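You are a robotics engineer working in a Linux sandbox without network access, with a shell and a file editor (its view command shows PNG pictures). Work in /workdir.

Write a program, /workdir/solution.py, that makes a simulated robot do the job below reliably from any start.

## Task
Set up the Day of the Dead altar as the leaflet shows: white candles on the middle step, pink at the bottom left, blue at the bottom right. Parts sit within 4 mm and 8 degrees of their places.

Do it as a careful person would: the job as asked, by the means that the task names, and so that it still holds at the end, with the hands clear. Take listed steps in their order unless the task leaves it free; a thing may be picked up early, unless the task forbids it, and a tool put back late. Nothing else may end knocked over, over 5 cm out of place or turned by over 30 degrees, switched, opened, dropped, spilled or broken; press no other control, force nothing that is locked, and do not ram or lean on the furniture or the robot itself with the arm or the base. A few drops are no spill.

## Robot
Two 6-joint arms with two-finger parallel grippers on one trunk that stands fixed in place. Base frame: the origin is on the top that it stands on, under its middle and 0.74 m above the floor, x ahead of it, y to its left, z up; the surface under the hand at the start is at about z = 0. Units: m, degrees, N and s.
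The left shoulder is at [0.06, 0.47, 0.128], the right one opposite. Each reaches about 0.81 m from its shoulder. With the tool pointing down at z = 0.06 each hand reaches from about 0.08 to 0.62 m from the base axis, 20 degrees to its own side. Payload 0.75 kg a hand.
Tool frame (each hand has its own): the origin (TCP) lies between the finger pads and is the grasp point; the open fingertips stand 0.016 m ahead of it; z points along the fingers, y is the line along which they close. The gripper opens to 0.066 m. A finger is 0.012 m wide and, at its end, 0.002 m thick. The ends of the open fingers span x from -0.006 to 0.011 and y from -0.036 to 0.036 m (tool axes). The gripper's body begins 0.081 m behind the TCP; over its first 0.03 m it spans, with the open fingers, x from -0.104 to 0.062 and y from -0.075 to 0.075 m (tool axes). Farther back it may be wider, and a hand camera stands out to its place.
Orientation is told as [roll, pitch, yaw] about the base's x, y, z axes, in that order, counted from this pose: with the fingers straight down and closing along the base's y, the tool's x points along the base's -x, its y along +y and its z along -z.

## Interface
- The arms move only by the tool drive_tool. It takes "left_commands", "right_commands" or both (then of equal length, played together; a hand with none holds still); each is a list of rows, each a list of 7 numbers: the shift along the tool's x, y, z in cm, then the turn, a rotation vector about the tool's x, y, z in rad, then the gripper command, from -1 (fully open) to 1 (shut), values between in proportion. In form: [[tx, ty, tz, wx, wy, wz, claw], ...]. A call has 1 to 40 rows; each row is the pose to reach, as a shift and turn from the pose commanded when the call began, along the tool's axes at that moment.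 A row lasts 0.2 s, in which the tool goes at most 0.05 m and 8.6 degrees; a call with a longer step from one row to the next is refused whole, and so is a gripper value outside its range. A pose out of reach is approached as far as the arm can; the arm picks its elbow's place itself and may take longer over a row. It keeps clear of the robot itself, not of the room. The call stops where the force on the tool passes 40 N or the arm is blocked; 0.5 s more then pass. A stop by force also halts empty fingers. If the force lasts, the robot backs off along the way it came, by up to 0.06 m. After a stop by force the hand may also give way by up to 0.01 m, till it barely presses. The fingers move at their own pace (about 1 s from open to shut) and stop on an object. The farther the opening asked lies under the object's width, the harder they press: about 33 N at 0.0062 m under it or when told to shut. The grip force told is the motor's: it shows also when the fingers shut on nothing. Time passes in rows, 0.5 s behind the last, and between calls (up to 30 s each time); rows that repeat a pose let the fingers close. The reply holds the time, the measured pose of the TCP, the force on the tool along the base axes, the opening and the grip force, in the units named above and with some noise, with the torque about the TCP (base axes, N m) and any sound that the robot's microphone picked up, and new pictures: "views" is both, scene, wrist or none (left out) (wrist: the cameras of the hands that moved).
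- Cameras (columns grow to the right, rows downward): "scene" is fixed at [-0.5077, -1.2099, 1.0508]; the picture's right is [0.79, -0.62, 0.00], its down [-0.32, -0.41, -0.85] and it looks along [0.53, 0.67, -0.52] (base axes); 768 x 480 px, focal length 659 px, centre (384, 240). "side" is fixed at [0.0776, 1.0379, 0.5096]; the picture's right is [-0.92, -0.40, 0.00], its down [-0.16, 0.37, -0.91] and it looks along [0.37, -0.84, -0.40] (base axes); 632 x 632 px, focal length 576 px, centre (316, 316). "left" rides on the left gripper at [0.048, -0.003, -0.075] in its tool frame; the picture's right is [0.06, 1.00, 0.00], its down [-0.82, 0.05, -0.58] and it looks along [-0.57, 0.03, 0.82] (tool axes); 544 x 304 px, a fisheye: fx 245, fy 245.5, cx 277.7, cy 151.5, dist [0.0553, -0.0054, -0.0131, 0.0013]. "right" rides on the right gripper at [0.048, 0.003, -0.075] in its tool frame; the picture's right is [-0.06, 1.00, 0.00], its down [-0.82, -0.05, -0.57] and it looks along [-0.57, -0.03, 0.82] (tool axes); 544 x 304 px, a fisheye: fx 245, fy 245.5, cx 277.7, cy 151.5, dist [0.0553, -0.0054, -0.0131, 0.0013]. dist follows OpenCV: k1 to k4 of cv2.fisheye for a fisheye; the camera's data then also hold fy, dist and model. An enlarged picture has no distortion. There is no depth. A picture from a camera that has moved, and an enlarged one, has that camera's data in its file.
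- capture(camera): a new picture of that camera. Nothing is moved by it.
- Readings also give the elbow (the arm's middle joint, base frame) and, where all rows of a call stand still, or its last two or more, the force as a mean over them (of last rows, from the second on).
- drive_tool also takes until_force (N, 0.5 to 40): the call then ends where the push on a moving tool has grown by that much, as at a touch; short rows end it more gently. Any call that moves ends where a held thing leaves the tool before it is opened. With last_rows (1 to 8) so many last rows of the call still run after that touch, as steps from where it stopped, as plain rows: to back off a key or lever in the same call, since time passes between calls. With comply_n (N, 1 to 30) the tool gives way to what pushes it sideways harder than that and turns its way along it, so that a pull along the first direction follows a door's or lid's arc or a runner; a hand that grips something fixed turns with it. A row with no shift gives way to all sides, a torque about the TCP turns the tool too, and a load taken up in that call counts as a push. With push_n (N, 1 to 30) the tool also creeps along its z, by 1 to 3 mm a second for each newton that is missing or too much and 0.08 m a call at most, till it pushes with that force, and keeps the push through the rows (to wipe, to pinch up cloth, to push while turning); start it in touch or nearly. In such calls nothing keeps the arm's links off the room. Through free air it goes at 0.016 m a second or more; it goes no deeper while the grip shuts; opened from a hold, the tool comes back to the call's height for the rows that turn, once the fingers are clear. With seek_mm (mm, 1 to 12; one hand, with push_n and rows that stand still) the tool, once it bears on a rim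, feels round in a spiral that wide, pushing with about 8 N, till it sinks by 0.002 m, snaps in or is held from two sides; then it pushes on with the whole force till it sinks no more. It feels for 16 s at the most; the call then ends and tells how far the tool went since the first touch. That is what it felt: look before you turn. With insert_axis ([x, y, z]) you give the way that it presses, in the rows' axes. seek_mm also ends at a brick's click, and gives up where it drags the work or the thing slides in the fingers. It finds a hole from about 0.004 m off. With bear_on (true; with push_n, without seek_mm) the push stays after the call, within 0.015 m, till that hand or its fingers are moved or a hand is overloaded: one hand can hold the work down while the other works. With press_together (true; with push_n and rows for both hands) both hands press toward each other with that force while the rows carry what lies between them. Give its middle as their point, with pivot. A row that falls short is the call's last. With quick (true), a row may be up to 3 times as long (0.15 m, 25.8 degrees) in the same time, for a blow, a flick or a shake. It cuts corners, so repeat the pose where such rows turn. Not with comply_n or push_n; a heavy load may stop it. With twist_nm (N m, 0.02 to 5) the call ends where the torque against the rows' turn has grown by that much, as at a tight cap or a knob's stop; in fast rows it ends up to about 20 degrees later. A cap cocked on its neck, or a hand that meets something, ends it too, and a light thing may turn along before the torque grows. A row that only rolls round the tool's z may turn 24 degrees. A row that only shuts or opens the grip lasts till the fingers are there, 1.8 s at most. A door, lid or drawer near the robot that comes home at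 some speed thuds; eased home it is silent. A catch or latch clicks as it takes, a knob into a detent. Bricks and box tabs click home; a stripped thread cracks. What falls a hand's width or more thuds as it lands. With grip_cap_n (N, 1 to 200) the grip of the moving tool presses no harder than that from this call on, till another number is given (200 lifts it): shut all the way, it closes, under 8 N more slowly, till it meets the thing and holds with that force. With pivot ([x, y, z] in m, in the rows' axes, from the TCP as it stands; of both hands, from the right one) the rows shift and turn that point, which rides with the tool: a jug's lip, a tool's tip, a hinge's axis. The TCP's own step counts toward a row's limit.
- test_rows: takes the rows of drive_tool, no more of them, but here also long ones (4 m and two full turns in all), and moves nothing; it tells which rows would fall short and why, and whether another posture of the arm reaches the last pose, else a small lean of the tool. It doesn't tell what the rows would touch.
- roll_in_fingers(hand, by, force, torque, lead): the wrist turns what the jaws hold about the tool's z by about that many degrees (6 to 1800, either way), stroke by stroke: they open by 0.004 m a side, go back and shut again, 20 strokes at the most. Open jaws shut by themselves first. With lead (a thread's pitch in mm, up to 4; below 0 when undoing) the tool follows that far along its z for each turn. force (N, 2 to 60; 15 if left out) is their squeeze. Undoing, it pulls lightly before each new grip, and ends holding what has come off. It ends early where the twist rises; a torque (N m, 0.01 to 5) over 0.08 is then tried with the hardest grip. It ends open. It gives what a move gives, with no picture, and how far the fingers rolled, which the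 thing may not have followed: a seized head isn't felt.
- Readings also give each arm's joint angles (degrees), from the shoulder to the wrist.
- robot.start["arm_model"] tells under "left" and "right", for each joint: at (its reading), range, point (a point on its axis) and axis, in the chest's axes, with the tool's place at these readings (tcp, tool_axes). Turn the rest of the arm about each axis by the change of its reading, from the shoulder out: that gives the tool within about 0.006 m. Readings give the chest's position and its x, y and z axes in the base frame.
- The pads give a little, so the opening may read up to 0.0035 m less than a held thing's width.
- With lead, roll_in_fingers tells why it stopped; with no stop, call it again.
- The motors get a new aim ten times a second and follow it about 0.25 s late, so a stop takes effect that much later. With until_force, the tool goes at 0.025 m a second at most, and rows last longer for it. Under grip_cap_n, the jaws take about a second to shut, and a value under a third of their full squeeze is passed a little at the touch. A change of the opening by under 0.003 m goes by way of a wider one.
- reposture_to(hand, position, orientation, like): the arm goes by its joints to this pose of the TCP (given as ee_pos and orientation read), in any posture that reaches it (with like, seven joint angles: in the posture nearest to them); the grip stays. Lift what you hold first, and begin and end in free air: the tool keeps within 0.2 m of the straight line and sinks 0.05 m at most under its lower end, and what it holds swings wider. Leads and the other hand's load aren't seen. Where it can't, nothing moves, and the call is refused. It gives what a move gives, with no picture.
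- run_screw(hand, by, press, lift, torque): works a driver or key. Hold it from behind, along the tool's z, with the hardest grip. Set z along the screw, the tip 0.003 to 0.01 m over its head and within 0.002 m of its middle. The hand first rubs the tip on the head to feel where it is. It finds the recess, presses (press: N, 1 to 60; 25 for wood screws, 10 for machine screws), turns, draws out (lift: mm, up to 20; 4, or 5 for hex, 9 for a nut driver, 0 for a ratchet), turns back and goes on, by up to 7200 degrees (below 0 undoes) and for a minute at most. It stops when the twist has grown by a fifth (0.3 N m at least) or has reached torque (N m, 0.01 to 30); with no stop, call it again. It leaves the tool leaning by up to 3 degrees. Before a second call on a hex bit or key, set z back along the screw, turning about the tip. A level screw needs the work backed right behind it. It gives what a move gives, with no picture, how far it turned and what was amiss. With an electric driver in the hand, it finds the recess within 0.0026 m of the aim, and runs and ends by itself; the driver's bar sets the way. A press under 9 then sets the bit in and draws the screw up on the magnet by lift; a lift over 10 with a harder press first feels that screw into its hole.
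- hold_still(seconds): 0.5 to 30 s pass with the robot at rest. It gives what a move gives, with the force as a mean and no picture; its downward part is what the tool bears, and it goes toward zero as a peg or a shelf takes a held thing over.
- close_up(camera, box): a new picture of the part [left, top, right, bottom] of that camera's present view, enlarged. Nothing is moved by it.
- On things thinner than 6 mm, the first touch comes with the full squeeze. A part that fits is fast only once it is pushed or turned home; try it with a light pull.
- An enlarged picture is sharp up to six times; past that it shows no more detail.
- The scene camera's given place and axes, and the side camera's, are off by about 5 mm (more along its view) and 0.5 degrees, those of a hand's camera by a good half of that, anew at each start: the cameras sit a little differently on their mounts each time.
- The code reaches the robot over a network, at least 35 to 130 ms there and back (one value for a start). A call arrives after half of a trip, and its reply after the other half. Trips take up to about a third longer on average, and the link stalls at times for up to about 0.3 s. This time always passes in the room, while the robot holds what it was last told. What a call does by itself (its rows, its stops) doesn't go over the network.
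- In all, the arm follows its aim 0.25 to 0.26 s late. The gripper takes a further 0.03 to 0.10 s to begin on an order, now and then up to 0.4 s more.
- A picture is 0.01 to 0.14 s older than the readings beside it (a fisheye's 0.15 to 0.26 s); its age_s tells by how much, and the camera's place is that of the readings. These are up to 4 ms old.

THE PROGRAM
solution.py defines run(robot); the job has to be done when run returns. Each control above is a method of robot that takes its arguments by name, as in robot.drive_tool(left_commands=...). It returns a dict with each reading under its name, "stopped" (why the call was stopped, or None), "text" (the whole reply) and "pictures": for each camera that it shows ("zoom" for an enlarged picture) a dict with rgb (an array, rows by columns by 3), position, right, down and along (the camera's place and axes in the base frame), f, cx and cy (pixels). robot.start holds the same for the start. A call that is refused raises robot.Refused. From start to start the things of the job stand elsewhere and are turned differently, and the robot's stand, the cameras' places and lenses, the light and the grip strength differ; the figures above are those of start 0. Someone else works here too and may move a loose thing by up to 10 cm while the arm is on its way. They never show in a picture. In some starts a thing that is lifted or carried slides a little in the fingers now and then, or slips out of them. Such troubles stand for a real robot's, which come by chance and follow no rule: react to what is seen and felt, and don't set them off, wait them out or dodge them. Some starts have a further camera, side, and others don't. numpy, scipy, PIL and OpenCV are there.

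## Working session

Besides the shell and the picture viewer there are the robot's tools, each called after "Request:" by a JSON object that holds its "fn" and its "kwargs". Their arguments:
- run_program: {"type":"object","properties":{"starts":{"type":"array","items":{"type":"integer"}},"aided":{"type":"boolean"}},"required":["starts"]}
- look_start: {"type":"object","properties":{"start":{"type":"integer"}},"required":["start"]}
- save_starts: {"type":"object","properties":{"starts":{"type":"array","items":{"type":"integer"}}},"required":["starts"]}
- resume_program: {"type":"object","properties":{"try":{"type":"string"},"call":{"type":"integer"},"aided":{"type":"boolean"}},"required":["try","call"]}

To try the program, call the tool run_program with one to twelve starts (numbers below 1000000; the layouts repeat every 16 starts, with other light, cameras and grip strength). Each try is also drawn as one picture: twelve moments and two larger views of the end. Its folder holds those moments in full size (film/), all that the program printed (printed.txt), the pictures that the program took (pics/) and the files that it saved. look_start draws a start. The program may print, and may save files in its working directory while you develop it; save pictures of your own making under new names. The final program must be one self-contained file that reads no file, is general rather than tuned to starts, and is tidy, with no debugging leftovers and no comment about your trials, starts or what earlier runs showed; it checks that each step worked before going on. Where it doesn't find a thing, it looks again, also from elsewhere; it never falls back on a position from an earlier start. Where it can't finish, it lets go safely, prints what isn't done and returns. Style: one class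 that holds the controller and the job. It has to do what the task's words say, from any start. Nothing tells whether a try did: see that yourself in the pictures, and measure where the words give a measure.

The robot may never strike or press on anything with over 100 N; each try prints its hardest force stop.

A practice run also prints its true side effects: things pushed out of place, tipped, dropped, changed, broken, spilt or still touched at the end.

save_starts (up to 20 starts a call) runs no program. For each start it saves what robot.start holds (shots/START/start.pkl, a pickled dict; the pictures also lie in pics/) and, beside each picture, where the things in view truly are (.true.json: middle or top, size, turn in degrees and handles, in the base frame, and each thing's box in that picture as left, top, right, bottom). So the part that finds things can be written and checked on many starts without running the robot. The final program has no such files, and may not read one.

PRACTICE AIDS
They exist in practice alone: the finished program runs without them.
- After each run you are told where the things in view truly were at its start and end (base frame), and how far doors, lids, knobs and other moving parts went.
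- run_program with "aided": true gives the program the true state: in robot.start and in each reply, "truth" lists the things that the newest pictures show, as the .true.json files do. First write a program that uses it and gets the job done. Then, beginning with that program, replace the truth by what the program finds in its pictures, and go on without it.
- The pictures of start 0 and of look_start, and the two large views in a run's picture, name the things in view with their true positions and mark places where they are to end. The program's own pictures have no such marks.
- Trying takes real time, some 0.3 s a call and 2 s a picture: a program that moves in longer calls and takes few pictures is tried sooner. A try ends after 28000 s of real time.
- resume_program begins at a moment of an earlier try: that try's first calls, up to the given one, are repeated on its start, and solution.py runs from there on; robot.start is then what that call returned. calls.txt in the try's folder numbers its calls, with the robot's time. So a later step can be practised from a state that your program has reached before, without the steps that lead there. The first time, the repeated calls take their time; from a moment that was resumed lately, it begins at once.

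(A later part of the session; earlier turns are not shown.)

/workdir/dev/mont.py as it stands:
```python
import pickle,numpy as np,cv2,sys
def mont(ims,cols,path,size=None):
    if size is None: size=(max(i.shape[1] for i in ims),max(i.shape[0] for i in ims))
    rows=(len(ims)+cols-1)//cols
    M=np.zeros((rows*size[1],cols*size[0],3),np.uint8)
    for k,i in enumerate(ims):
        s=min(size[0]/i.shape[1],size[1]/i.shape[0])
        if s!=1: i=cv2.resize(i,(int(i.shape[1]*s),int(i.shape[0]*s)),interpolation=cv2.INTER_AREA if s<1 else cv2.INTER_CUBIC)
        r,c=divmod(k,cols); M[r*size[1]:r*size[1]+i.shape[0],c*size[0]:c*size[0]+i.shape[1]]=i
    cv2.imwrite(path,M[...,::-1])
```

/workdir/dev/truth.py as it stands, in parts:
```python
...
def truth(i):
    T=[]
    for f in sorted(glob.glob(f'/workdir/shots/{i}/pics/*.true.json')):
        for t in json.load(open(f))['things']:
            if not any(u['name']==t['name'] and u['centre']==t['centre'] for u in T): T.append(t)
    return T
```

View /tmp/a.png

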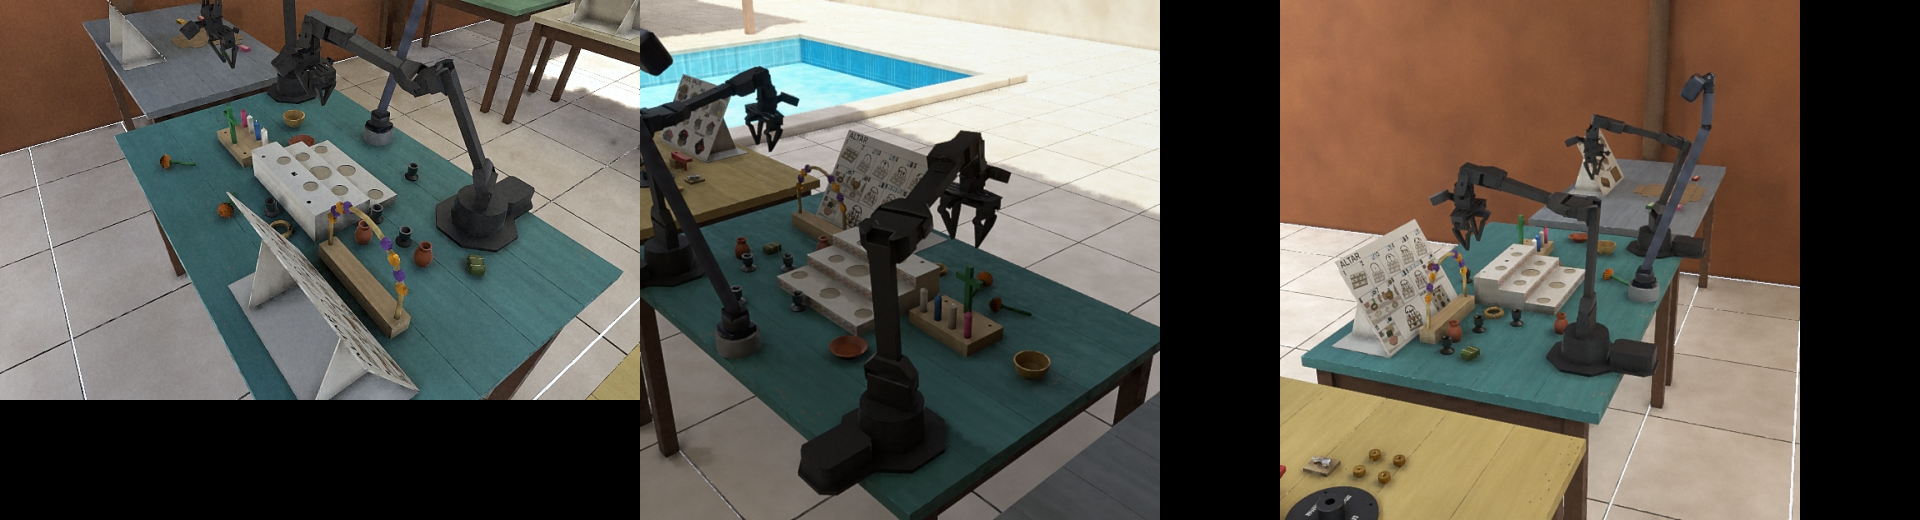

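```bash
cd /workdir && ls && ls dev runs shots && cat dev/kin0.py
```

```text
dev
pics
runs
shots
solution.py
start0
dev:
a1.py
a10.py
a11.py
a12.py
a2.py
a3.py
a4.py
a5.py
a6.py
a7.py
a8.py
a9.py
e1.py
e2.py
e3.py
e4.py
g0.py
kin0.py
m.py
mont.py
truth.py
v0.py

runs:
002_start1
003_start4
004_start1
005_start1
005_start4
006_start4
006_start9
007_start9

shots:
0
1
10
11
12
13
14
15
2
3
4
5
6
7
8
9
import numpy as np, pickle, time, cv2
from scipy.spatial.transform import Rotation as Rot
L1,L2,L3,BEND=np.hypot(.3,.06),.3,.1997,np.arctan2(.06,.3)
SH={'left':np.array([.06,.47,.128]),'right':np.array([.06,-.47,.128])}
R0=np.diag([-1.,1,-1])
def rz(a): c,s=np.cos(a),np.sin(a); return np.array([[c,-s,0],[s,c,0],[0,0,1]])
def ry(a): c,s=np.cos(a),np.sin(a); return np.array([[c,0,s],[0,1,0],[-s,0,c]])
def rx(a): c,s=np.cos(a),np.sin(a); return np.array([[1,0,0],[0,c,-s],[0,s,c]])
def mk(R,p):
    T=np.eye(4); T[:3,:3]=R; T[:3,3]=p; return T
inv=np.linalg.inv
def fk(h,q):
    A=rz(q[0]); B=A@ry(q[1]+q[2]); R=B@rz(q[3])@ry(q[4])@rz(q[5])
    return mk(R,SH[h]+(A@ry(q[1]+BEND))[:,2]*L1+B[:,2]*L2+R[:,2]*L3)
def ik(h,T,flip=False):
    w=T[:3,3]-L3*T[:3,2]-SH[h]; a0=np.arctan2(w[1],w[0]); r=np.hypot(w[0],w[1]); d=np.hypot(r,w[2])
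    c=(d*d-L1*L1-L2*L2)/(2*L1*L2)
    if abs(c)>1: return None
    e=np.arccos(c); u=np.arctan2(r,w[2])-np.arctan2(L2*np.sin(e),L1+L2*c)
    M=(rz(a0)@ry(u+e)).T@T[:3,:3]; s=-1 if flip else 1
    return np.array([a0,u-BEND,e+BEND,np.arctan2(s*M[1,2],s*M[0,2]),s*np.arccos(np.clip(M[2,2],-1,1)),np.arctan2(s*M[2,1],-s*M[2,0])])
def read(r,h): return mk(Rot.from_euler('xyz',r[h+'_orientation'],degrees=True).as_matrix()@R0,r[h+'_ee_pos'])
def joints(r,h):
    q=np.radians(np.delete(r[h+'_joint angles'],2))
    return q*([-1,1,1,-1,1,-1] if h=='left' else 1)
def rv(R): return Rot.from_matrix(R[:3,:3]).as_rotvec()
def camT(p):
    U,_,V=np.linalg.svd(np.stack([p['right'],p['down'],p['along']],1)); return mk(U@V,p['position'])
class Exp:
    def __init__(s,robot):
        s.robot=robot; s.log=[('start',{},robot.start,{},time.time())]; s.r=robot.start
        s.cmd={h:mk(R0,np.array(robot.start[h+'_ee_pos'])+[0,0,.004]) for h in SH}; s.claw={h:-1 for h in SH}
    def call(s,name,tag='',**kw):
        r=getattr(s.robot,name)(**kw)
        if 'left_ee_pos' in r: s.r=r
        s.log.append((name,kw,r,dict(tag=tag,cmd={h:T.copy() for h,T in s.cmd.items()}),time.time())); return r
    def drive(s,h,Ts,tag='',**kw):
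        for i in range(0,len(Ts),40):
            I=inv(s.cmd[h]); rows=[[*map(float,(I@T)[:3,3]*100),*map(float,rv(I@T)),s.claw[h]] for T in Ts[i:i+40]]
            s.cmd[h]=Ts[i:i+40][-1].copy()
            r=s.call('drive_tool',tag,**{h+'_commands':rows},**kw)
            if r['stopped']: print('STOP',tag,r['stopped'])
        return r
    def go(s,h,T,tag='',**kw):
        a,b=ik(h,s.cmd[h]),ik(h,T); n=2
        while True:
            Ts=[fk(h,a+(b-a)*t) for t in np.linspace(0,1,n+1)]
            if all(np.linalg.norm(A[:3,3]-B[:3,3])<.04 and np.linalg.norm(rv(inv(A)@B))<.13 for A,B in zip(Ts,Ts[1:])): break
            n+=1
        return s.drive(h,Ts[1:],tag,**kw)
    def shift(s,h,d,n=1,tag='',**kw):
        T=s.cmd[h]; return s.drive(h,[mk(T[:3,:3],T[:3,3]+np.array(d)*(i+1)/n) for i in range(n)],tag,**kw)
    def zoom(s,cam,P,rad,tag=''):
        p=s.robot.start['pictures'][cam]; d=np.array(P)-p['position']; z=d@p['along']
        u,v,k=d@p['right']/z*p['f']+p['cx'],d@p['down']/z*p['f']+p['cy'],rad/z*p['f']; H,W=p['rgb'].shape[:2]
        box=[int(max(0,u-k)),int(max(0,v-k)),int(min(W,u+k)),int(min(H,v+k))]
        if box[2]-box[0]>10 and box[3]-box[1]>10: return s.call('close_up',tag,camera=cam,box=box)
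    def save(s): pickle.dump(s.log,open('log.pkl','wb'))
```

```bash
cd /workdir && cat dev/v0.py && cat dev/g0.py && cat dev/m.py && cat dev/truth.py
```

```text
from kin0 import *
from mont import mont
from scipy.optimize import least_squares
np.set_printoptions(precision=2,suppress=True,linewidth=200)
def tw(d): return mk(Rot.from_rotvec(d[3:]).as_matrix(),d[:3])
def ap(T,X): return X@np.swapaxes(T[...,:3,:3],-1,-2)+T[...,None,:3,3]
def proj(p,c):
    if p.get('model')=='fisheye':
        r=np.hypot(c[...,0],c[...,1])+1e-12; t=np.arctan2(r,c[...,2]); t2=t*t; k=p['dist']
        s=t*(1+t2*(k[0]+t2*(k[1]+t2*(k[2]+t2*k[3]))))/r
    else: s=1/np.maximum(c[...,2],1e-4)
    return np.stack([c[...,0]*s*p['f']+p['cx']-.5,c[...,1]*s*p.get('fy',p['f'])+p['cy']-.5],-1)
def samp(im,uv):
    sh=uv.shape[:-1]; u=uv.reshape(-1,sh[-1],2).astype('f4')
    return cv2.remap(im,u[...,0],u[...,1],cv2.INTER_LINEAR,borderMode=cv2.BORDER_CONSTANT).reshape(sh+im.shape[2:])
NAMES='w,d1,d2,d3,h1,h2,h3,ax,ay,cx,vx,vy,mx,my,bx,by,ra,rv,rc,rr,rp,cw,cl'.split(',')
S0=np.array([170,100,190,275,31,63,95,260,120,230,222,70,145,95,50,135,5.3,20.3,22.5,33.5,28.4,6,8])*1e-3
def altar(s):
    w,d1,d2,d3,h1,h2,h3,ax,ay,cx,vx,vy,mx,my,bx,by,ra,rv_,rc,rr,rp,cw,cl=s
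    X,N,K=[],[],[]
    for x,y,z,r,n in [(ax,ay,h3,ra,12),(ax,-ay,h3,ra,12),(vx,vy,h3,rv_,32),(vx,-vy,h3,rv_,32),(mx,my,h2,rc,32),(mx,-my,h2,rc,32),(mx,0,h2,rr,40),(bx,by,h1,rc,32),(bx,-by,h1,rc,32),(bx,0,h1,rp,40)]:
        a=np.arange(n)*2*np.pi/n; d=np.c_[np.cos(a),np.sin(a),0*a]; X.append([x,y,z]+r*d); N.append(-d); K+=[0 if n==12 else 1]*n
    def line(a,b,nn,n,k):
        X.append(np.array(a)+np.outer((np.arange(n)+.5)/n,np.subtract(b,a))); N.append(np.tile(nn,(n,1))); K.extend([k]*n)
    for g in(1,-1):
        line((cx+g*cw,-cl*.7,h3),(cx+g*cw,cl*.7,h3),(-g,0,0),4,0); line((cx-cw*.7,g*cl,h3),(cx+cw*.7,g*cl,h3),(0,-g,0),3,0)
        for a,b,h in((0,d1,h1),(d1,d2,h2),(d2,d3,h3)): line((a,g*w,h),(b,g*w,h),(0,g,0),14,2)
    line((d3,-w,h3),(d3,w,h3),(1,0,0),40,2)
    for a,h in((0,h1),(d1,h2),(d2,h3)): line((a,-w,h),(a,w,h),(-1,0,0),40,3)
    return np.vstack(X),np.vstack(N).astype(float),np.array(K)
def hidden(s,X,eye):
    w,d1,d2,d3,h1,h2,h3=s[:7]; out=np.zeros(len(X),bool); D=eye-X
    for a,h in((d1,h2),(d2,h3)):
        t0=(np.array([a-.003,-w-.003,0])-X)/D; t1=(np.array([d3,w+.003,h+.003])-X)/D
        out|=(np.maximum(np.minimum(t0,t1).max(1),0)<np.maximum(t0,t1).min(1))&(X[:,2]<h-.01)
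    return out
def normals(p,T,X,N):
    Ti=inv(T); uv=proj(p,ap(Ti,X)); t=proj(p,ap(Ti,X+1e-4*np.cross(N,[0,0,1])))-uv; o=proj(p,ap(Ti,X+1e-4*N))-uv
    n=np.c_[t[:,1],-t[:,0]]; n/=np.linalg.norm(n,axis=1)[:,None]; n*=np.sign((n*o).sum(1))[:,None]; return uv,n
def measure(p,T,s,k):
    X,N,K=altar(s); uv,n=normals(p,T,X,N); g=p['rgb'].astype('f4')@np.float32([.35,.25,.4]); H,W=g.shape
    o=np.arange(-k-2,k+2.01,.5); t=np.c_[-n[:,1],n[:,0]]
    pr=np.mean([samp(g,uv[:,None]+n[:,None]*o[:,None]+t[:,None]*j) for j in(-1,0,1)],0)
    G=(pr[:,:-4]+pr[:,1:-3]-pr[:,3:-1]-pr[:,4:]); j=G[:,1:-1].argmax(1)+1; i=np.arange(len(X))
    a,b,c=G[i,j-1],G[i,j],G[i,j+1]; off=o[2:-2][j]+.25*(a-c)/np.minimum(a-2*b+c,-1e-6)
    lo=pr[i,np.minimum(j+7,len(o)-1)]; hi=pr[i,np.maximum(j-3,0)]
    ok=(b>12)&(b>=a)&(b>=c)&(uv>k+3).all(1)&(uv<[W-k-4,H-k-4]).all(1)&~hidden(s,X,T[:3,3])&(hi>100)&((lo>50)|(K==0))
    return np.flatnonzero(ok),(uv+n*off[:,None])[ok],n[ok]
def coarse(p,T,s,sg):
    rng=np.random.default_rng(0); X,N,K=altar(s); m=((K==1)|(K==2))&~hidden(s,X,T[:3,3]); X,N=X[m][::2],N[m][::2]
    g=np.log(np.maximum(p['rgb'].astype('f4')@np.float32([.2,0,.8]),60)); n=normals(p,T,X,N)[1]; Xc=ap(inv(T),X)
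    dark=cv2.dilate((p['rgb'].max(2)<60).astype('u1'),np.ones((9,9)))>0
    D=rng.normal(size=(6000,6))*sg
    for it,bl in enumerate([4,4,3,3,2,2,1.5,1.5]):
        b=cv2.GaussianBlur(g,(0,0),bl); G=np.dstack(np.gradient(b)[::-1])*bl; G/=np.linalg.norm(G,axis=2)[...,None]+.03; G[dark]=0
        c=Xc@np.swapaxes(Rot.from_rotvec(D[:,3:]).as_matrix(),1,2)+D[:,None,:3]
        sc=-(samp(G.astype('f4'),proj(p,c))*n).sum((1,2))-.1*((D/sg)**2).sum(1); best=D[np.argsort(-sc)[:30]]
        D=np.r_[best,np.repeat(best,40,0)+rng.normal(size=(1200,6))*[.004,.004,.004,.02,.02,.02]*.75**it]
    return T@inv(tw(best[0]))
def fit(p,T,s,ks=(6,3,2,2)):
    X=altar(s)[0]
    for k in ks:
        i,uv,n=measure(p,T,s,k)
        r=least_squares(lambda d:((proj(p,ap(inv(T@tw(d)),X[i]))-uv)*n).sum(1),np.zeros(6),loss='cauchy',f_scale=.25*k,x_scale=.01); T=T@tw(r.x)
    return T,(i,uv,n),r
def draw(p,T,s,m=None,z=1):
    im=cv2.resize(p['rgb'],None,fx=z,fy=z,interpolation=cv2.INTER_CUBIC)
    for u in (proj(p,ap(inv(T),altar(s)[0]))+.5)*z:
        if abs(u).max()<9999: cv2.circle(im,(int(u[0]),int(u[1])),1,(255,0,0),-1)
    if m:
        for u in (m[1]+.5)*z: cv2.circle(im,(int(u[0]),int(u[1])),1,(0,255,0),-1)
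    return im
from v0 import *
from truth import truth
def load(run,A0):
    L=pickle.load(open(f'../runs/{run}/log.pkl','rb')); A=mk(np.eye(3),A0); cams={}; pics=[]
    for n,kw,r,m,_ in L[1:]:
        if 'left_ee_pos' in r: last=r
        if r.get('pictures'):
            p=list(r['pictures'].values())[0]; pics.append((m['tag'],kw['camera'],p,last))
            if m['tag']=='altar':
                T0=inv(A)@camT(p); T,me,res=fit(p,coarse(p,T0,S0,np.array([.015]*3+[.01]*3)),S0); cams[kw['camera']]=A@T
                #print(run,kw['camera'],(abs(res.fun)<.5).sum(),(A@T)[:3,3]*1000-p['position']*1000)
    return cams,pics
def rect(p,T,o,ex,ey,xr,yr,k,grid=10):
    xs,ys=np.meshgrid(xr[0]+(np.arange(int((xr[1]-xr[0])*k))+.5)/k,yr[1]-(np.arange(int((yr[1]-yr[0])*k))+.5)/k)
    X=np.array(o)+(xs[...,None]*ex+ys[...,None]*ey)/1000
    im=samp(p['rgb'],proj(p,ap(inv(T),X))); im=(255*(im/255.)**.65).astype('u1'); g=im.copy()
    for x in range(-(-xr[0]//grid)*grid,xr[1],grid):
        u=int((x-xr[0])*k); g[:,u]=(255,255,0); cv2.putText(im,str(x),(u+1,10),0,.35,(255,255,255)); cv2.putText(g,str(x),(u+1,10),0,.35,(255,255,255))
    for y in range((yr[0]//grid+1)*grid,yr[1],grid):
        v=int((yr[1]-y)*k); g[v]=(255,255,0); cv2.putText(im,str(y),(0,v-1),0,.35,(255,255,255)); cv2.putText(g,str(y),(0,v-1),0,.35,(255,255,255))
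    return cv2.addWeighted(im,.65,g,.35,0)
def side(p,T,c,xr,yr,k,grid=10):
    d=np.array(c)-T[:3,3]; ex=np.cross(d,[0,0,1]); ex/=np.linalg.norm(ex); print('elev',np.degrees(np.arcsin(-d[2]/np.linalg.norm(d))).round(1))
    return rect(p,T,[c[0],c[1],0],ex,np.array([0,0,1.]),xr,yr,k,grid)
import sys,cv2
from mont import mont
out=sys.argv[1]; cols=int(sys.argv[2])
mont([cv2.imread(p)[...,::-1] for p in sys.argv[3:]],cols,out)
import json,glob,pickle
def truth(i):
    T=[]
    for f in sorted(glob.glob(f'/workdir/shots/{i}/pics/*.true.json')):
        for t in json.load(open(f))['things']:
            if not any(u['name']==t['name'] and u['centre']==t['centre'] for u in T): T.append(t)
    return T
```

View /workdir/start0/pics/000_scene.png

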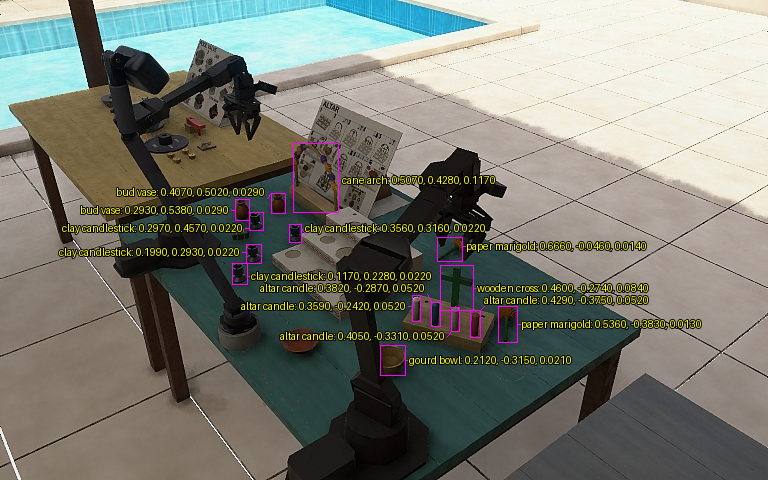

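View /workdir/start0/pics/000_side.png

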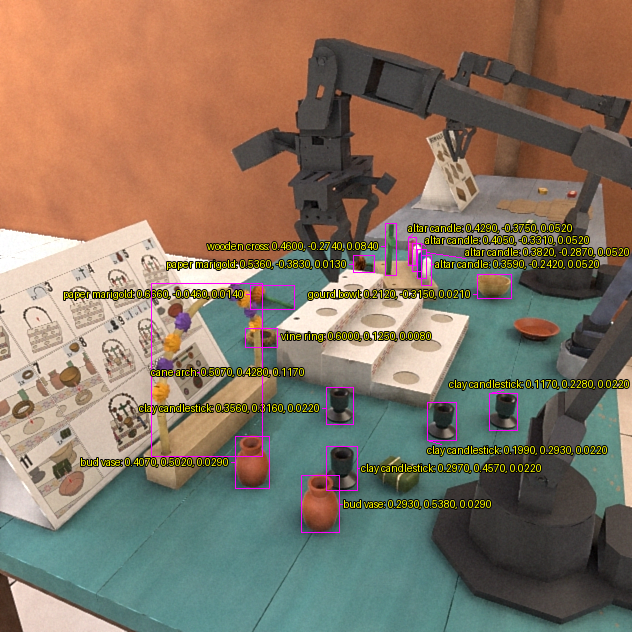

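```bash
cd /workdir && ls runs/002_start1/pics runs/003_start4/pics runs/005_start1/pics runs/005_start4/pics | head -200; ls pics; cat dev/mont.py; cat dev/e2.py; cat dev/e3.py; python -c "
import sys; sys.path.insert(0,'dev')
from truth import truth
for t in truth(0): print(t)
"
```

```text
runs/002_start1/pics:
000_left.json
000_left.png
000_right.json
000_right.png
000_scene.json
000_scene.png
000_side.json
000_side.png
001_zoom.json
001_zoom.png
002_zoom.json
002_zoom.png
003_zoom.json
003_zoom.png
004_zoom.json
004_zoom.png
005_zoom.json
005_zoom.png
006_zoom.json
006_zoom.png
007_zoom.json
007_zoom.png
008_zoom.json
008_zoom.png
009_zoom.json
009_zoom.png
010_zoom.json
010_zoom.png

runs/003_start4/pics:
000_left.json
000_left.png
000_right.json
000_right.png
000_scene.json
000_scene.png
000_side.json
000_side.png

runs/005_start1/pics:
000_left.json
000_left.png
000_right.json
000_right.png
000_scene.json
000_scene.png
000_side.json
000_side.png
004_zoom.json
004_zoom.png
005_zoom.json
005_zoom.png
006_scene.json
006_scene.png
007_side.json
007_side.png
008_zoom.json
008_zoom.png
009_zoom.json
009_zoom.png
010_zoom.json
010_zoom.png
011_zoom.json
011_zoom.png
012_zoom.json
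012_zoom.png
013_zoom.json
013_zoom.png
014_zoom.json
014_zoom.png
015_zoom.json
015_zoom.png
016_zoom.json
016_zoom.png
017_zoom.json
017_zoom.png
018_zoom.json
018_zoom.png
019_zoom.json
019_zoom.png
020_zoom.json
020_zoom.png
021_zoom.json
021_zoom.png
022_zoom.json
022_zoom.png
023_zoom.json
023_zoom.png
024_zoom.json
024_zoom.png
025_zoom.json
025_zoom.png
026_zoom.json
026_zoom.png
027_zoom.json
027_zoom.png
028_zoom.json
028_zoom.png
029_zoom.json
029_zoom.png
030_zoom.json
030_zoom.png
031_zoom.json
031_zoom.png
032_zoom.json
032_zoom.png
033_zoom.json
033_zoom.png
034_zoom.json
034_zoom.png
035_zoom.json
035_zoom.png
036_zoom.json
036_zoom.png
037_zoom.json
037_zoom.png
038_zoom.json
038_zoom.png
039_zoom.json
039_zoom.png
040_zoom.json
040_zoom.png
041_zoom.json
041_zoom.png
042_zoom.json
042_zoom.png
043_zoom.json
043_zoom.png
047_zoom.json
047_zoom.png
048_zoom.json
048_zoom.png
051_zoom.json
051_zoom.png
052_zoom.json
052_zoom.png
056_zoom.json
056_zoom.png
057_zoom.json
057_zoom.png
061_zoom.json
061_zoom.png
062_zoom.json
062_zoom.png
064_side.json
064_side.png
065_scene.json
065_scene.png
070_zoom.json
070_zoom.png
071_left.json
071_left.png
074_zoom.json
074_zoom.png
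075_left.json
075_left.png
079_zoom.json
079_zoom.png
080_left.json
080_left.png
083_zoom.json
083_zoom.png
084_left.json
084_left.png
085_zoom.json
085_zoom.png
086_zoom.json
086_zoom.png
092_zoom.json
092_zoom.png
093_right.json
093_right.png
097_zoom.json
097_zoom.png
098_right.json
098_right.png
101_zoom.json
101_zoom.png
102_right.json
102_right.png
106_zoom.json
106_zoom.png
107_right.json
107_right.png
108_zoom.json
108_zoom.png
109_zoom.json
109_zoom.png

runs/005_start4/pics:
000_left.json
000_left.png
000_right.json
000_right.png
000_scene.json
000_scene.png
000_side.json
000_side.png
004_zoom.json
import pickle,numpy as np,cv2,sys
def mont(ims,cols,path,size=None):
    if size is None: size=(max(i.shape[1] for i in ims),max(i.shape[0] for i in ims))
    rows=(len(ims)+cols-1)//cols
    M=np.zeros((rows*size[1],cols*size[0],3),np.uint8)
    for k,i in enumerate(ims):
        s=min(size[0]/i.shape[1],size[1]/i.shape[0])
        if s!=1: i=cv2.resize(i,(int(i.shape[1]*s),int(i.shape[0]*s)),interpolation=cv2.INTER_AREA if s<1 else cv2.INTER_CUBIC)
        r,c=divmod(k,cols); M[r*size[1]:r*size[1]+i.shape[0],c*size[0]:c*size[0]+i.shape[1]]=i
    cv2.imwrite(path,M[...,::-1])
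def run(robot):
    e=Exp(robot); print('t',time.time())
    try:
        S=robot.start['pictures']['side']['position']; one=S[0]<0
        C=np.array([.265,.02,.05] if one else [.38,.09,.05])
        e.go('left',fk('left',np.radians([40,-45,60,0,100,0]))); e.go('right',fk('right',np.radians([-40,-45,60,0,100,0])))
        e.zoom('scene',C,.24,'altar'); e.zoom('side',C,.22,'altar'); e.call('capture','full',camera='scene'); e.call('capture','full',camera='side')
        T=[(t['name'],t['centre'],max(t['size'])*.65) for t in robot.start['truth']]
        T+=[('plate',[.115,-.2,.01],.06),('tamal',[.19,.235,.01],.05)] if one else [('plate',[.18,-.12,.01],.06)]
        for n,c,r in T:
            for cam in('side','scene'): e.zoom(cam,c,r,(n,c))
        p=np.array([.40,.42,S[2]-.1]); az=np.arctan2(*(p-S)[1::-1])
        for a in (0,np.pi/2):
            for c in (-1,1):
                e.claw['left']=c; e.go('left',mk(rz(az+a)@R0,p),'pose'); e.call('hold_still','settle',seconds=2)
                e.zoom('side',p+[0,0,.1],.15,'hand'); e.zoom('side',p+[0,0,.02],.06,'fing')
        e.claw['left']=-1; e.go('left',fk('left',np.radians([0,0,90,0,60,0]))); e.call('capture','arm',camera='side'); e.call('capture','arm',camera='scene')
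        for h,sg in(('left',1),('right',-1)):
            e.go(h,mk(rz(-sg*1.)@ry(-.3)@R0,C+[-.03,.07*sg,.17]),'mid')
            for c in (-1,0,.5,1):
                e.claw[h]=c; e.shift(h,[0,0,0],tag='claw'); e.call('hold_still','settle',seconds=1); e.call('close_up','tips',camera=h,box=[176,40,376,200]); e.call('capture','tipsf',camera=h)
            for box in([0,0,544,304],[200,0,350,20],[200,-50,350,100]):
                try: r=e.call('close_up','box',camera=h,box=box); print(box,r['text'][:200],{k:v for k,v in r['pictures']['zoom'].items() if k in('f','cx','cy')})
                except robot.Refused as x: print(x)
            e.go(h,fk(h,np.radians([0,-25,85,0,115,0])))
    finally: e.save()
    print('t',time.time())
def run(robot):
    e=Exp(robot); t0=time.time()
    def both(qs,tag):
        kw={}
        for h in SH:
            I=inv(e.cmd[h]); m=np.array([-1,1,1,-1,1,-1]) if h=='left' else 1
            kw[h+'_commands']=[[*map(float,(I@fk(h,q*m))[:3,3]*100),*map(float,rv(I@fk(h,q*m))),-1] for q in qs]; e.cmd[h]=fk(h,qs[-1]*m)
        e.call('drive_tool',tag,**kw)
    try:
        for h in SH:
            T=fk(h,np.radians([0,-20,85,0,110,0])); e.cmd[h]=T
            e.call('reposture_to','rep',hand=h,position=T[:3,3].tolist(),orientation=Rot.from_matrix(T[:3,:3]@R0).as_euler('xyz',degrees=True).tolist())
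        S=robot.start['pictures']['side']['position']
        if S[2]<.4:
            e.zoom('side',[.38,.09,.05],.22,'altar')
            p=np.array([.37,.30,S[2]-.12]); az=np.arctan2(*(p-S)[1::-1])
            for a in (0,np.pi/2):
                for c in (-1,1):
                    e.claw['left']=c; e.go('left',mk(rz(az+a)@R0,p),'pose'); e.call('hold_still','settle',seconds=2)
                    e.zoom('side',p+[0,0,.1],.15,'hand'); e.zoom('side',p+[0,0,.02],.06,'fing'); e.call('capture','wr',camera='left')
            e.claw['left']=-1
        rng=np.random.default_rng(1)
        for pose in ([35,-20,100,0,95,0],[40,10,70,20,95,40],[42,25,55,-20,80,-60],[40,0,105,10,40,120],[30,-30,130,0,78,0]):
            q=np.radians(pose)
            for h in SH: e.go(h,fk(h,q*([-1,1,1,-1,1,-1] if h=='left' else 1)),'go')
            b=np.radians([.25,.85,.6,.6,.35,.5])
            for k in list(np.r_[np.arange(0,2.1,.25),np.arange(1.75,-2.1,-.25)])+[0,2,0,-2,0,3,1,-3,0,4,-4,0]:
                both([q+b*k*[1,1,-1,1,1,1]],'id')
    finally: e.save()
    print('t',t0,time.time())
{'name': 'wooden cross', 'centre': [0.46, -0.274, 0.084], 'size': [0.08, 0.012, 0.155], 'yaw': -62.0, 'tilt': 0, 'foot_top_z': [0.006, 0.161], 'box': [-10, 112, 8, 131]}
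{'name': 'clay candlestick', 'centre': [0.356, 0.316, 0.022], 'size': [0.042, 0.042, 0.044], 'yaw': 100.0, 'tilt': 0, 'foot_top_z': [0.0, 0.044], 'box': [172, 52, 206, 83]}
{'name': 'altar candle', 'centre': [0.359, -0.242, 0.052], 'size': [0.018, 0.018, 0.092], 'yaw': -62.0, 'tilt': 0, 'foot_top_z': [0.006, 0.098], 'box': [-6, 75, 4, 89]}
{'name': 'clay candlestick', 'centre': [0.117, 0.228, 0.022], 'size': [0.042, 0.042, 0.044], 'yaw': 128.0, 'tilt': 0, 'foot_top_z': [0.0, 0.044], 'box': [111, -97, 167, -50]}
{'name': 'altar candle', 'centre': [0.405, -0.331, 0.052], 'size': [0.018, 0.018, 0.092], 'yaw': -62.0, 'tilt': 0, 'foot_top_z': [0.006, 0.098], 'box': [-8, 95, -4, 102]}
{'name': 'clay candlestick', 'centre': [0.297, 0.457, 0.022], 'size': [0.042, 0.042, 0.044], 'yaw': -173.0, 'tilt': 0, 'foot_top_z': [0.0, 0.044], 'box': [266, 21, 294, 49]}
{'name': 'altar candle', 'centre': [0.429, -0.375, 0.052], 'size': [0.018, 0.018, 0.092], 'yaw': -62.0, 'tilt': 0, 'foot_top_z': [0.006, 0.098]}
{'name': 'clay candlestick', 'centre': [0.199, 0.293, 0.022], 'size': [0.042, 0.042, 0.044], 'yaw': 178.0, 'tilt': 0, 'foot_top_z': [0.0, 0.044], 'box': [152, -49, 195, -12]}
{'name': 'altar candle', 'centre': [0.382, -0.287, 0.052], 'size': [0.018, 0.018, 0.092], 'yaw': -62.0, 'tilt': 0, 'foot_top_z': [0.006, 0.098], 'box': [-7, 86, 0, 96]}
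{'name': 'bud vase', 'centre': [0.293, 0.538, 0.029], 'size': [0.045, 0.045, 0.058], 'yaw': 17.0, 'tilt': 0, 'foot_top_z': [0.0, 0.058], 'box': [319, 25, 351, 57]}
{'name': 'paper marigold', 'centre': [0.536, -0.383, 0.013], 'size': [0.04, 0.04, 0.108], 'yaw': 163.0, 'tilt': 80, 'foot_top_z': [-0.02, 0.047], 'box': [3, 131, 13, 142]}
{'name': 'bud vase', 'centre': [0.407, 0.502, 0.029], 'size': [0.045, 0.045, 0.058], 'yaw': -172.0, 'tilt': 0, 'foot_top_z': [0.0, 0.058], 'box': [286, 94, 315, 127]}
{'name': 'paper marigold', 'centre': [0.666, -0.046, 0.014], 'size': [0.04, 0.04, 0.108], 'yaw': 90.0, 'tilt': 80, 'foot_top_z': [-0.016, 0.043], 'box': [77, 195, 92, 204]}
{'name': 'cane arch', 'centre': [0.507, 0.428, 0.117], 'size': [0.256, 0.016, 0.221], 'yaw': -91.0, 'tilt': 0, 'foot_top_z': [0.006, 0.227], 'box': [163, 150, 331, 252]}
{'name': 'vine ring', 'centre': [0.6, 0.125, 0.008], 'size': [0.064, 0.064, 0.015], 'yaw': 144.0, 'tilt': 0, 'foot_top_z': [0.0, 0.015], 'box': [121, 167, 137, 183]}
{'name': 'gourd bowl', 'centre': [0.212, -0.315, 0.021], 'size': [0.078, 0.078, 0.042], 'yaw': 22.0, 'tilt': 0, 'foot_top_z': [0.0, 0.042]}
```

```bash
cd /workdir/dev && python m.py /tmp/a.png 4 ../runs/002_start1/pics/00[1-9]_zoom.png ../runs/002_start1/pics/010_zoom.png && python -c "
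import cv2; i=cv2.imread('/tmp/a.png'); print(i.shape); cv2.imwrite('/tmp/a.png',cv2.resize(i,None,fx=.6,fy=.6,interpolation=cv2.INTER_AREA))"; ls ../pics ../runs/004_start1/pics | head -40
```

```text
(1440, 3072, 3)
../pics:

../runs/004_start1/pics:
000_left.json
000_left.png
000_right.json
000_right.png
000_scene.json
000_scene.png
000_side.json
000_side.png
003_zoom.json
003_zoom.png
004_zoom.json
004_zoom.png
011_left.json
011_left.png
012_left.json
012_left.png
016_left.json
016_left.png
017_zoom.json
017_zoom.png
018_zoom.json
018_zoom.png
019_zoom.json
019_zoom.png
023_left.json
023_left.png
026_left.json
026_left.png
030_left.json
030_left.png
033_left.json
033_left.png
037_left.json
037_left.png
040_left.json
040_left.png
044_left.json
```

View /tmp/a.png

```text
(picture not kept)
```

```bash
cd /workdir/dev && R=../runs/005_start1/pics; python m.py /tmp/a.png 3 $R/070_zoom.png $R/071_left.png $R/083_zoom.png $R/085_zoom.png $R/086_zoom.png ../runs/004_start1/pics/017_zoom.png; cat $R/085_zoom.json; cat $R/086_zoom.json; cat ../runs/004_start1/pics/017_zoom.json; cat e1.py
```

```text
{"position": [0.4231, 0.3318, 0.2261], "right": [-0.0466, 0.5042, 0.8623], "down": [0.1134, -0.855, 0.5061], "along": [0.9924, 0.1213, -0.0173], "f": 126.8, "cx": 271.8, "cy": 271.8, "age_s": 0.178}{"position": [0.4231, 0.3318, 0.2261], "right": [-0.0466, 0.5042, 0.8623], "down": [0.1134, -0.855, 0.5061], "along": [0.9924, 0.1213, -0.0173], "f": 767.0, "cx": 282.2, "cy": 770.2, "age_s": 0.202}{"position": [0.1727, 0.1007, 0.2834], "right": [0.3299, 0.9223, -0.2012], "down": [0.659, -0.0724, 0.7487], "along": [0.676, -0.3795, -0.6316], "f": 390.4, "cx": 286.1, "cy": 424.1, "age_s": 0.178}def run(robot):
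    e=Exp(robot)
    try:
        rng=np.random.default_rng(0); C=np.array([.29,.03,.05])
        park={h:fk(h,np.radians([0,-25,85,0,115,0])) for h in SH}
        for h in SH: e.go(h,park[h],'park')
        e.zoom('scene',C,.2,'altar'); e.zoom('side',C,.2,'altar')
        for k in range(5): e.call('hold_still','still',seconds=.5)
        for k in range(2): e.call('capture','still',camera='left')
        for h in SH:
            n=0
            while n<30:
                p=C+rng.uniform([-.15,-.25,.13],[.1,.25,.28]); az=np.arctan2(*(p-SH[h])[1::-1])
                if p[1]>.1 and p[0]>.26: continue
                R=rz(az+rng.uniform(-.9,.9))@ry(-rng.uniform(0,1.0))@R0@rz(rng.uniform(-2.9,2.9)); T=mk(R,p); q=ik(h,T)
                if q is None or q[2]<.6 or abs(q[3])>1.2 or not .3<q[4]<2.1 or abs(q[5])>2.9 or (p-.2*R[:,2])[0]<.14: continue
                c=p+R@[.048,0,-.075]; d=R.T@(C-c); d/=np.linalg.norm(d)
                if abs(d[1])>.45 or not .15<np.arctan2(-d[0],d[2])<.6: continue
                e.go(h,T,'view'); e.call('hold_still','settle',seconds=.5); e.call('capture','view',camera=h); n+=1
                if n%10==1:
                    e.call('close_up','wz',camera=h,box=[136,0,408,152]); e.zoom('scene',p-.1*R[:,2],.14,'hand'); e.zoom('side',p-.1*R[:,2],.14,'hand')
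            sg=1 if h=='left' else -1
            e.go(h,mk(rz(-sg*1.)@R0,[.28,.05*sg,.2]),'mid')
            for ax in range(3):
                for d in [1]*8+[-1]*12+[1]*4:
                    e.shift(h,np.eye(3)[ax]*d*.001,tag='step')
            for c in (0,.5,1,-1):
                e.claw[h]=c; e.shift(h,[0,0,0],tag='claw'); e.call('hold_still','settle',seconds=.5); e.call('capture','claw',camera=h)
            e.go(h,park[h],'park')
    finally: e.save()
    print(e.r['text'])
```

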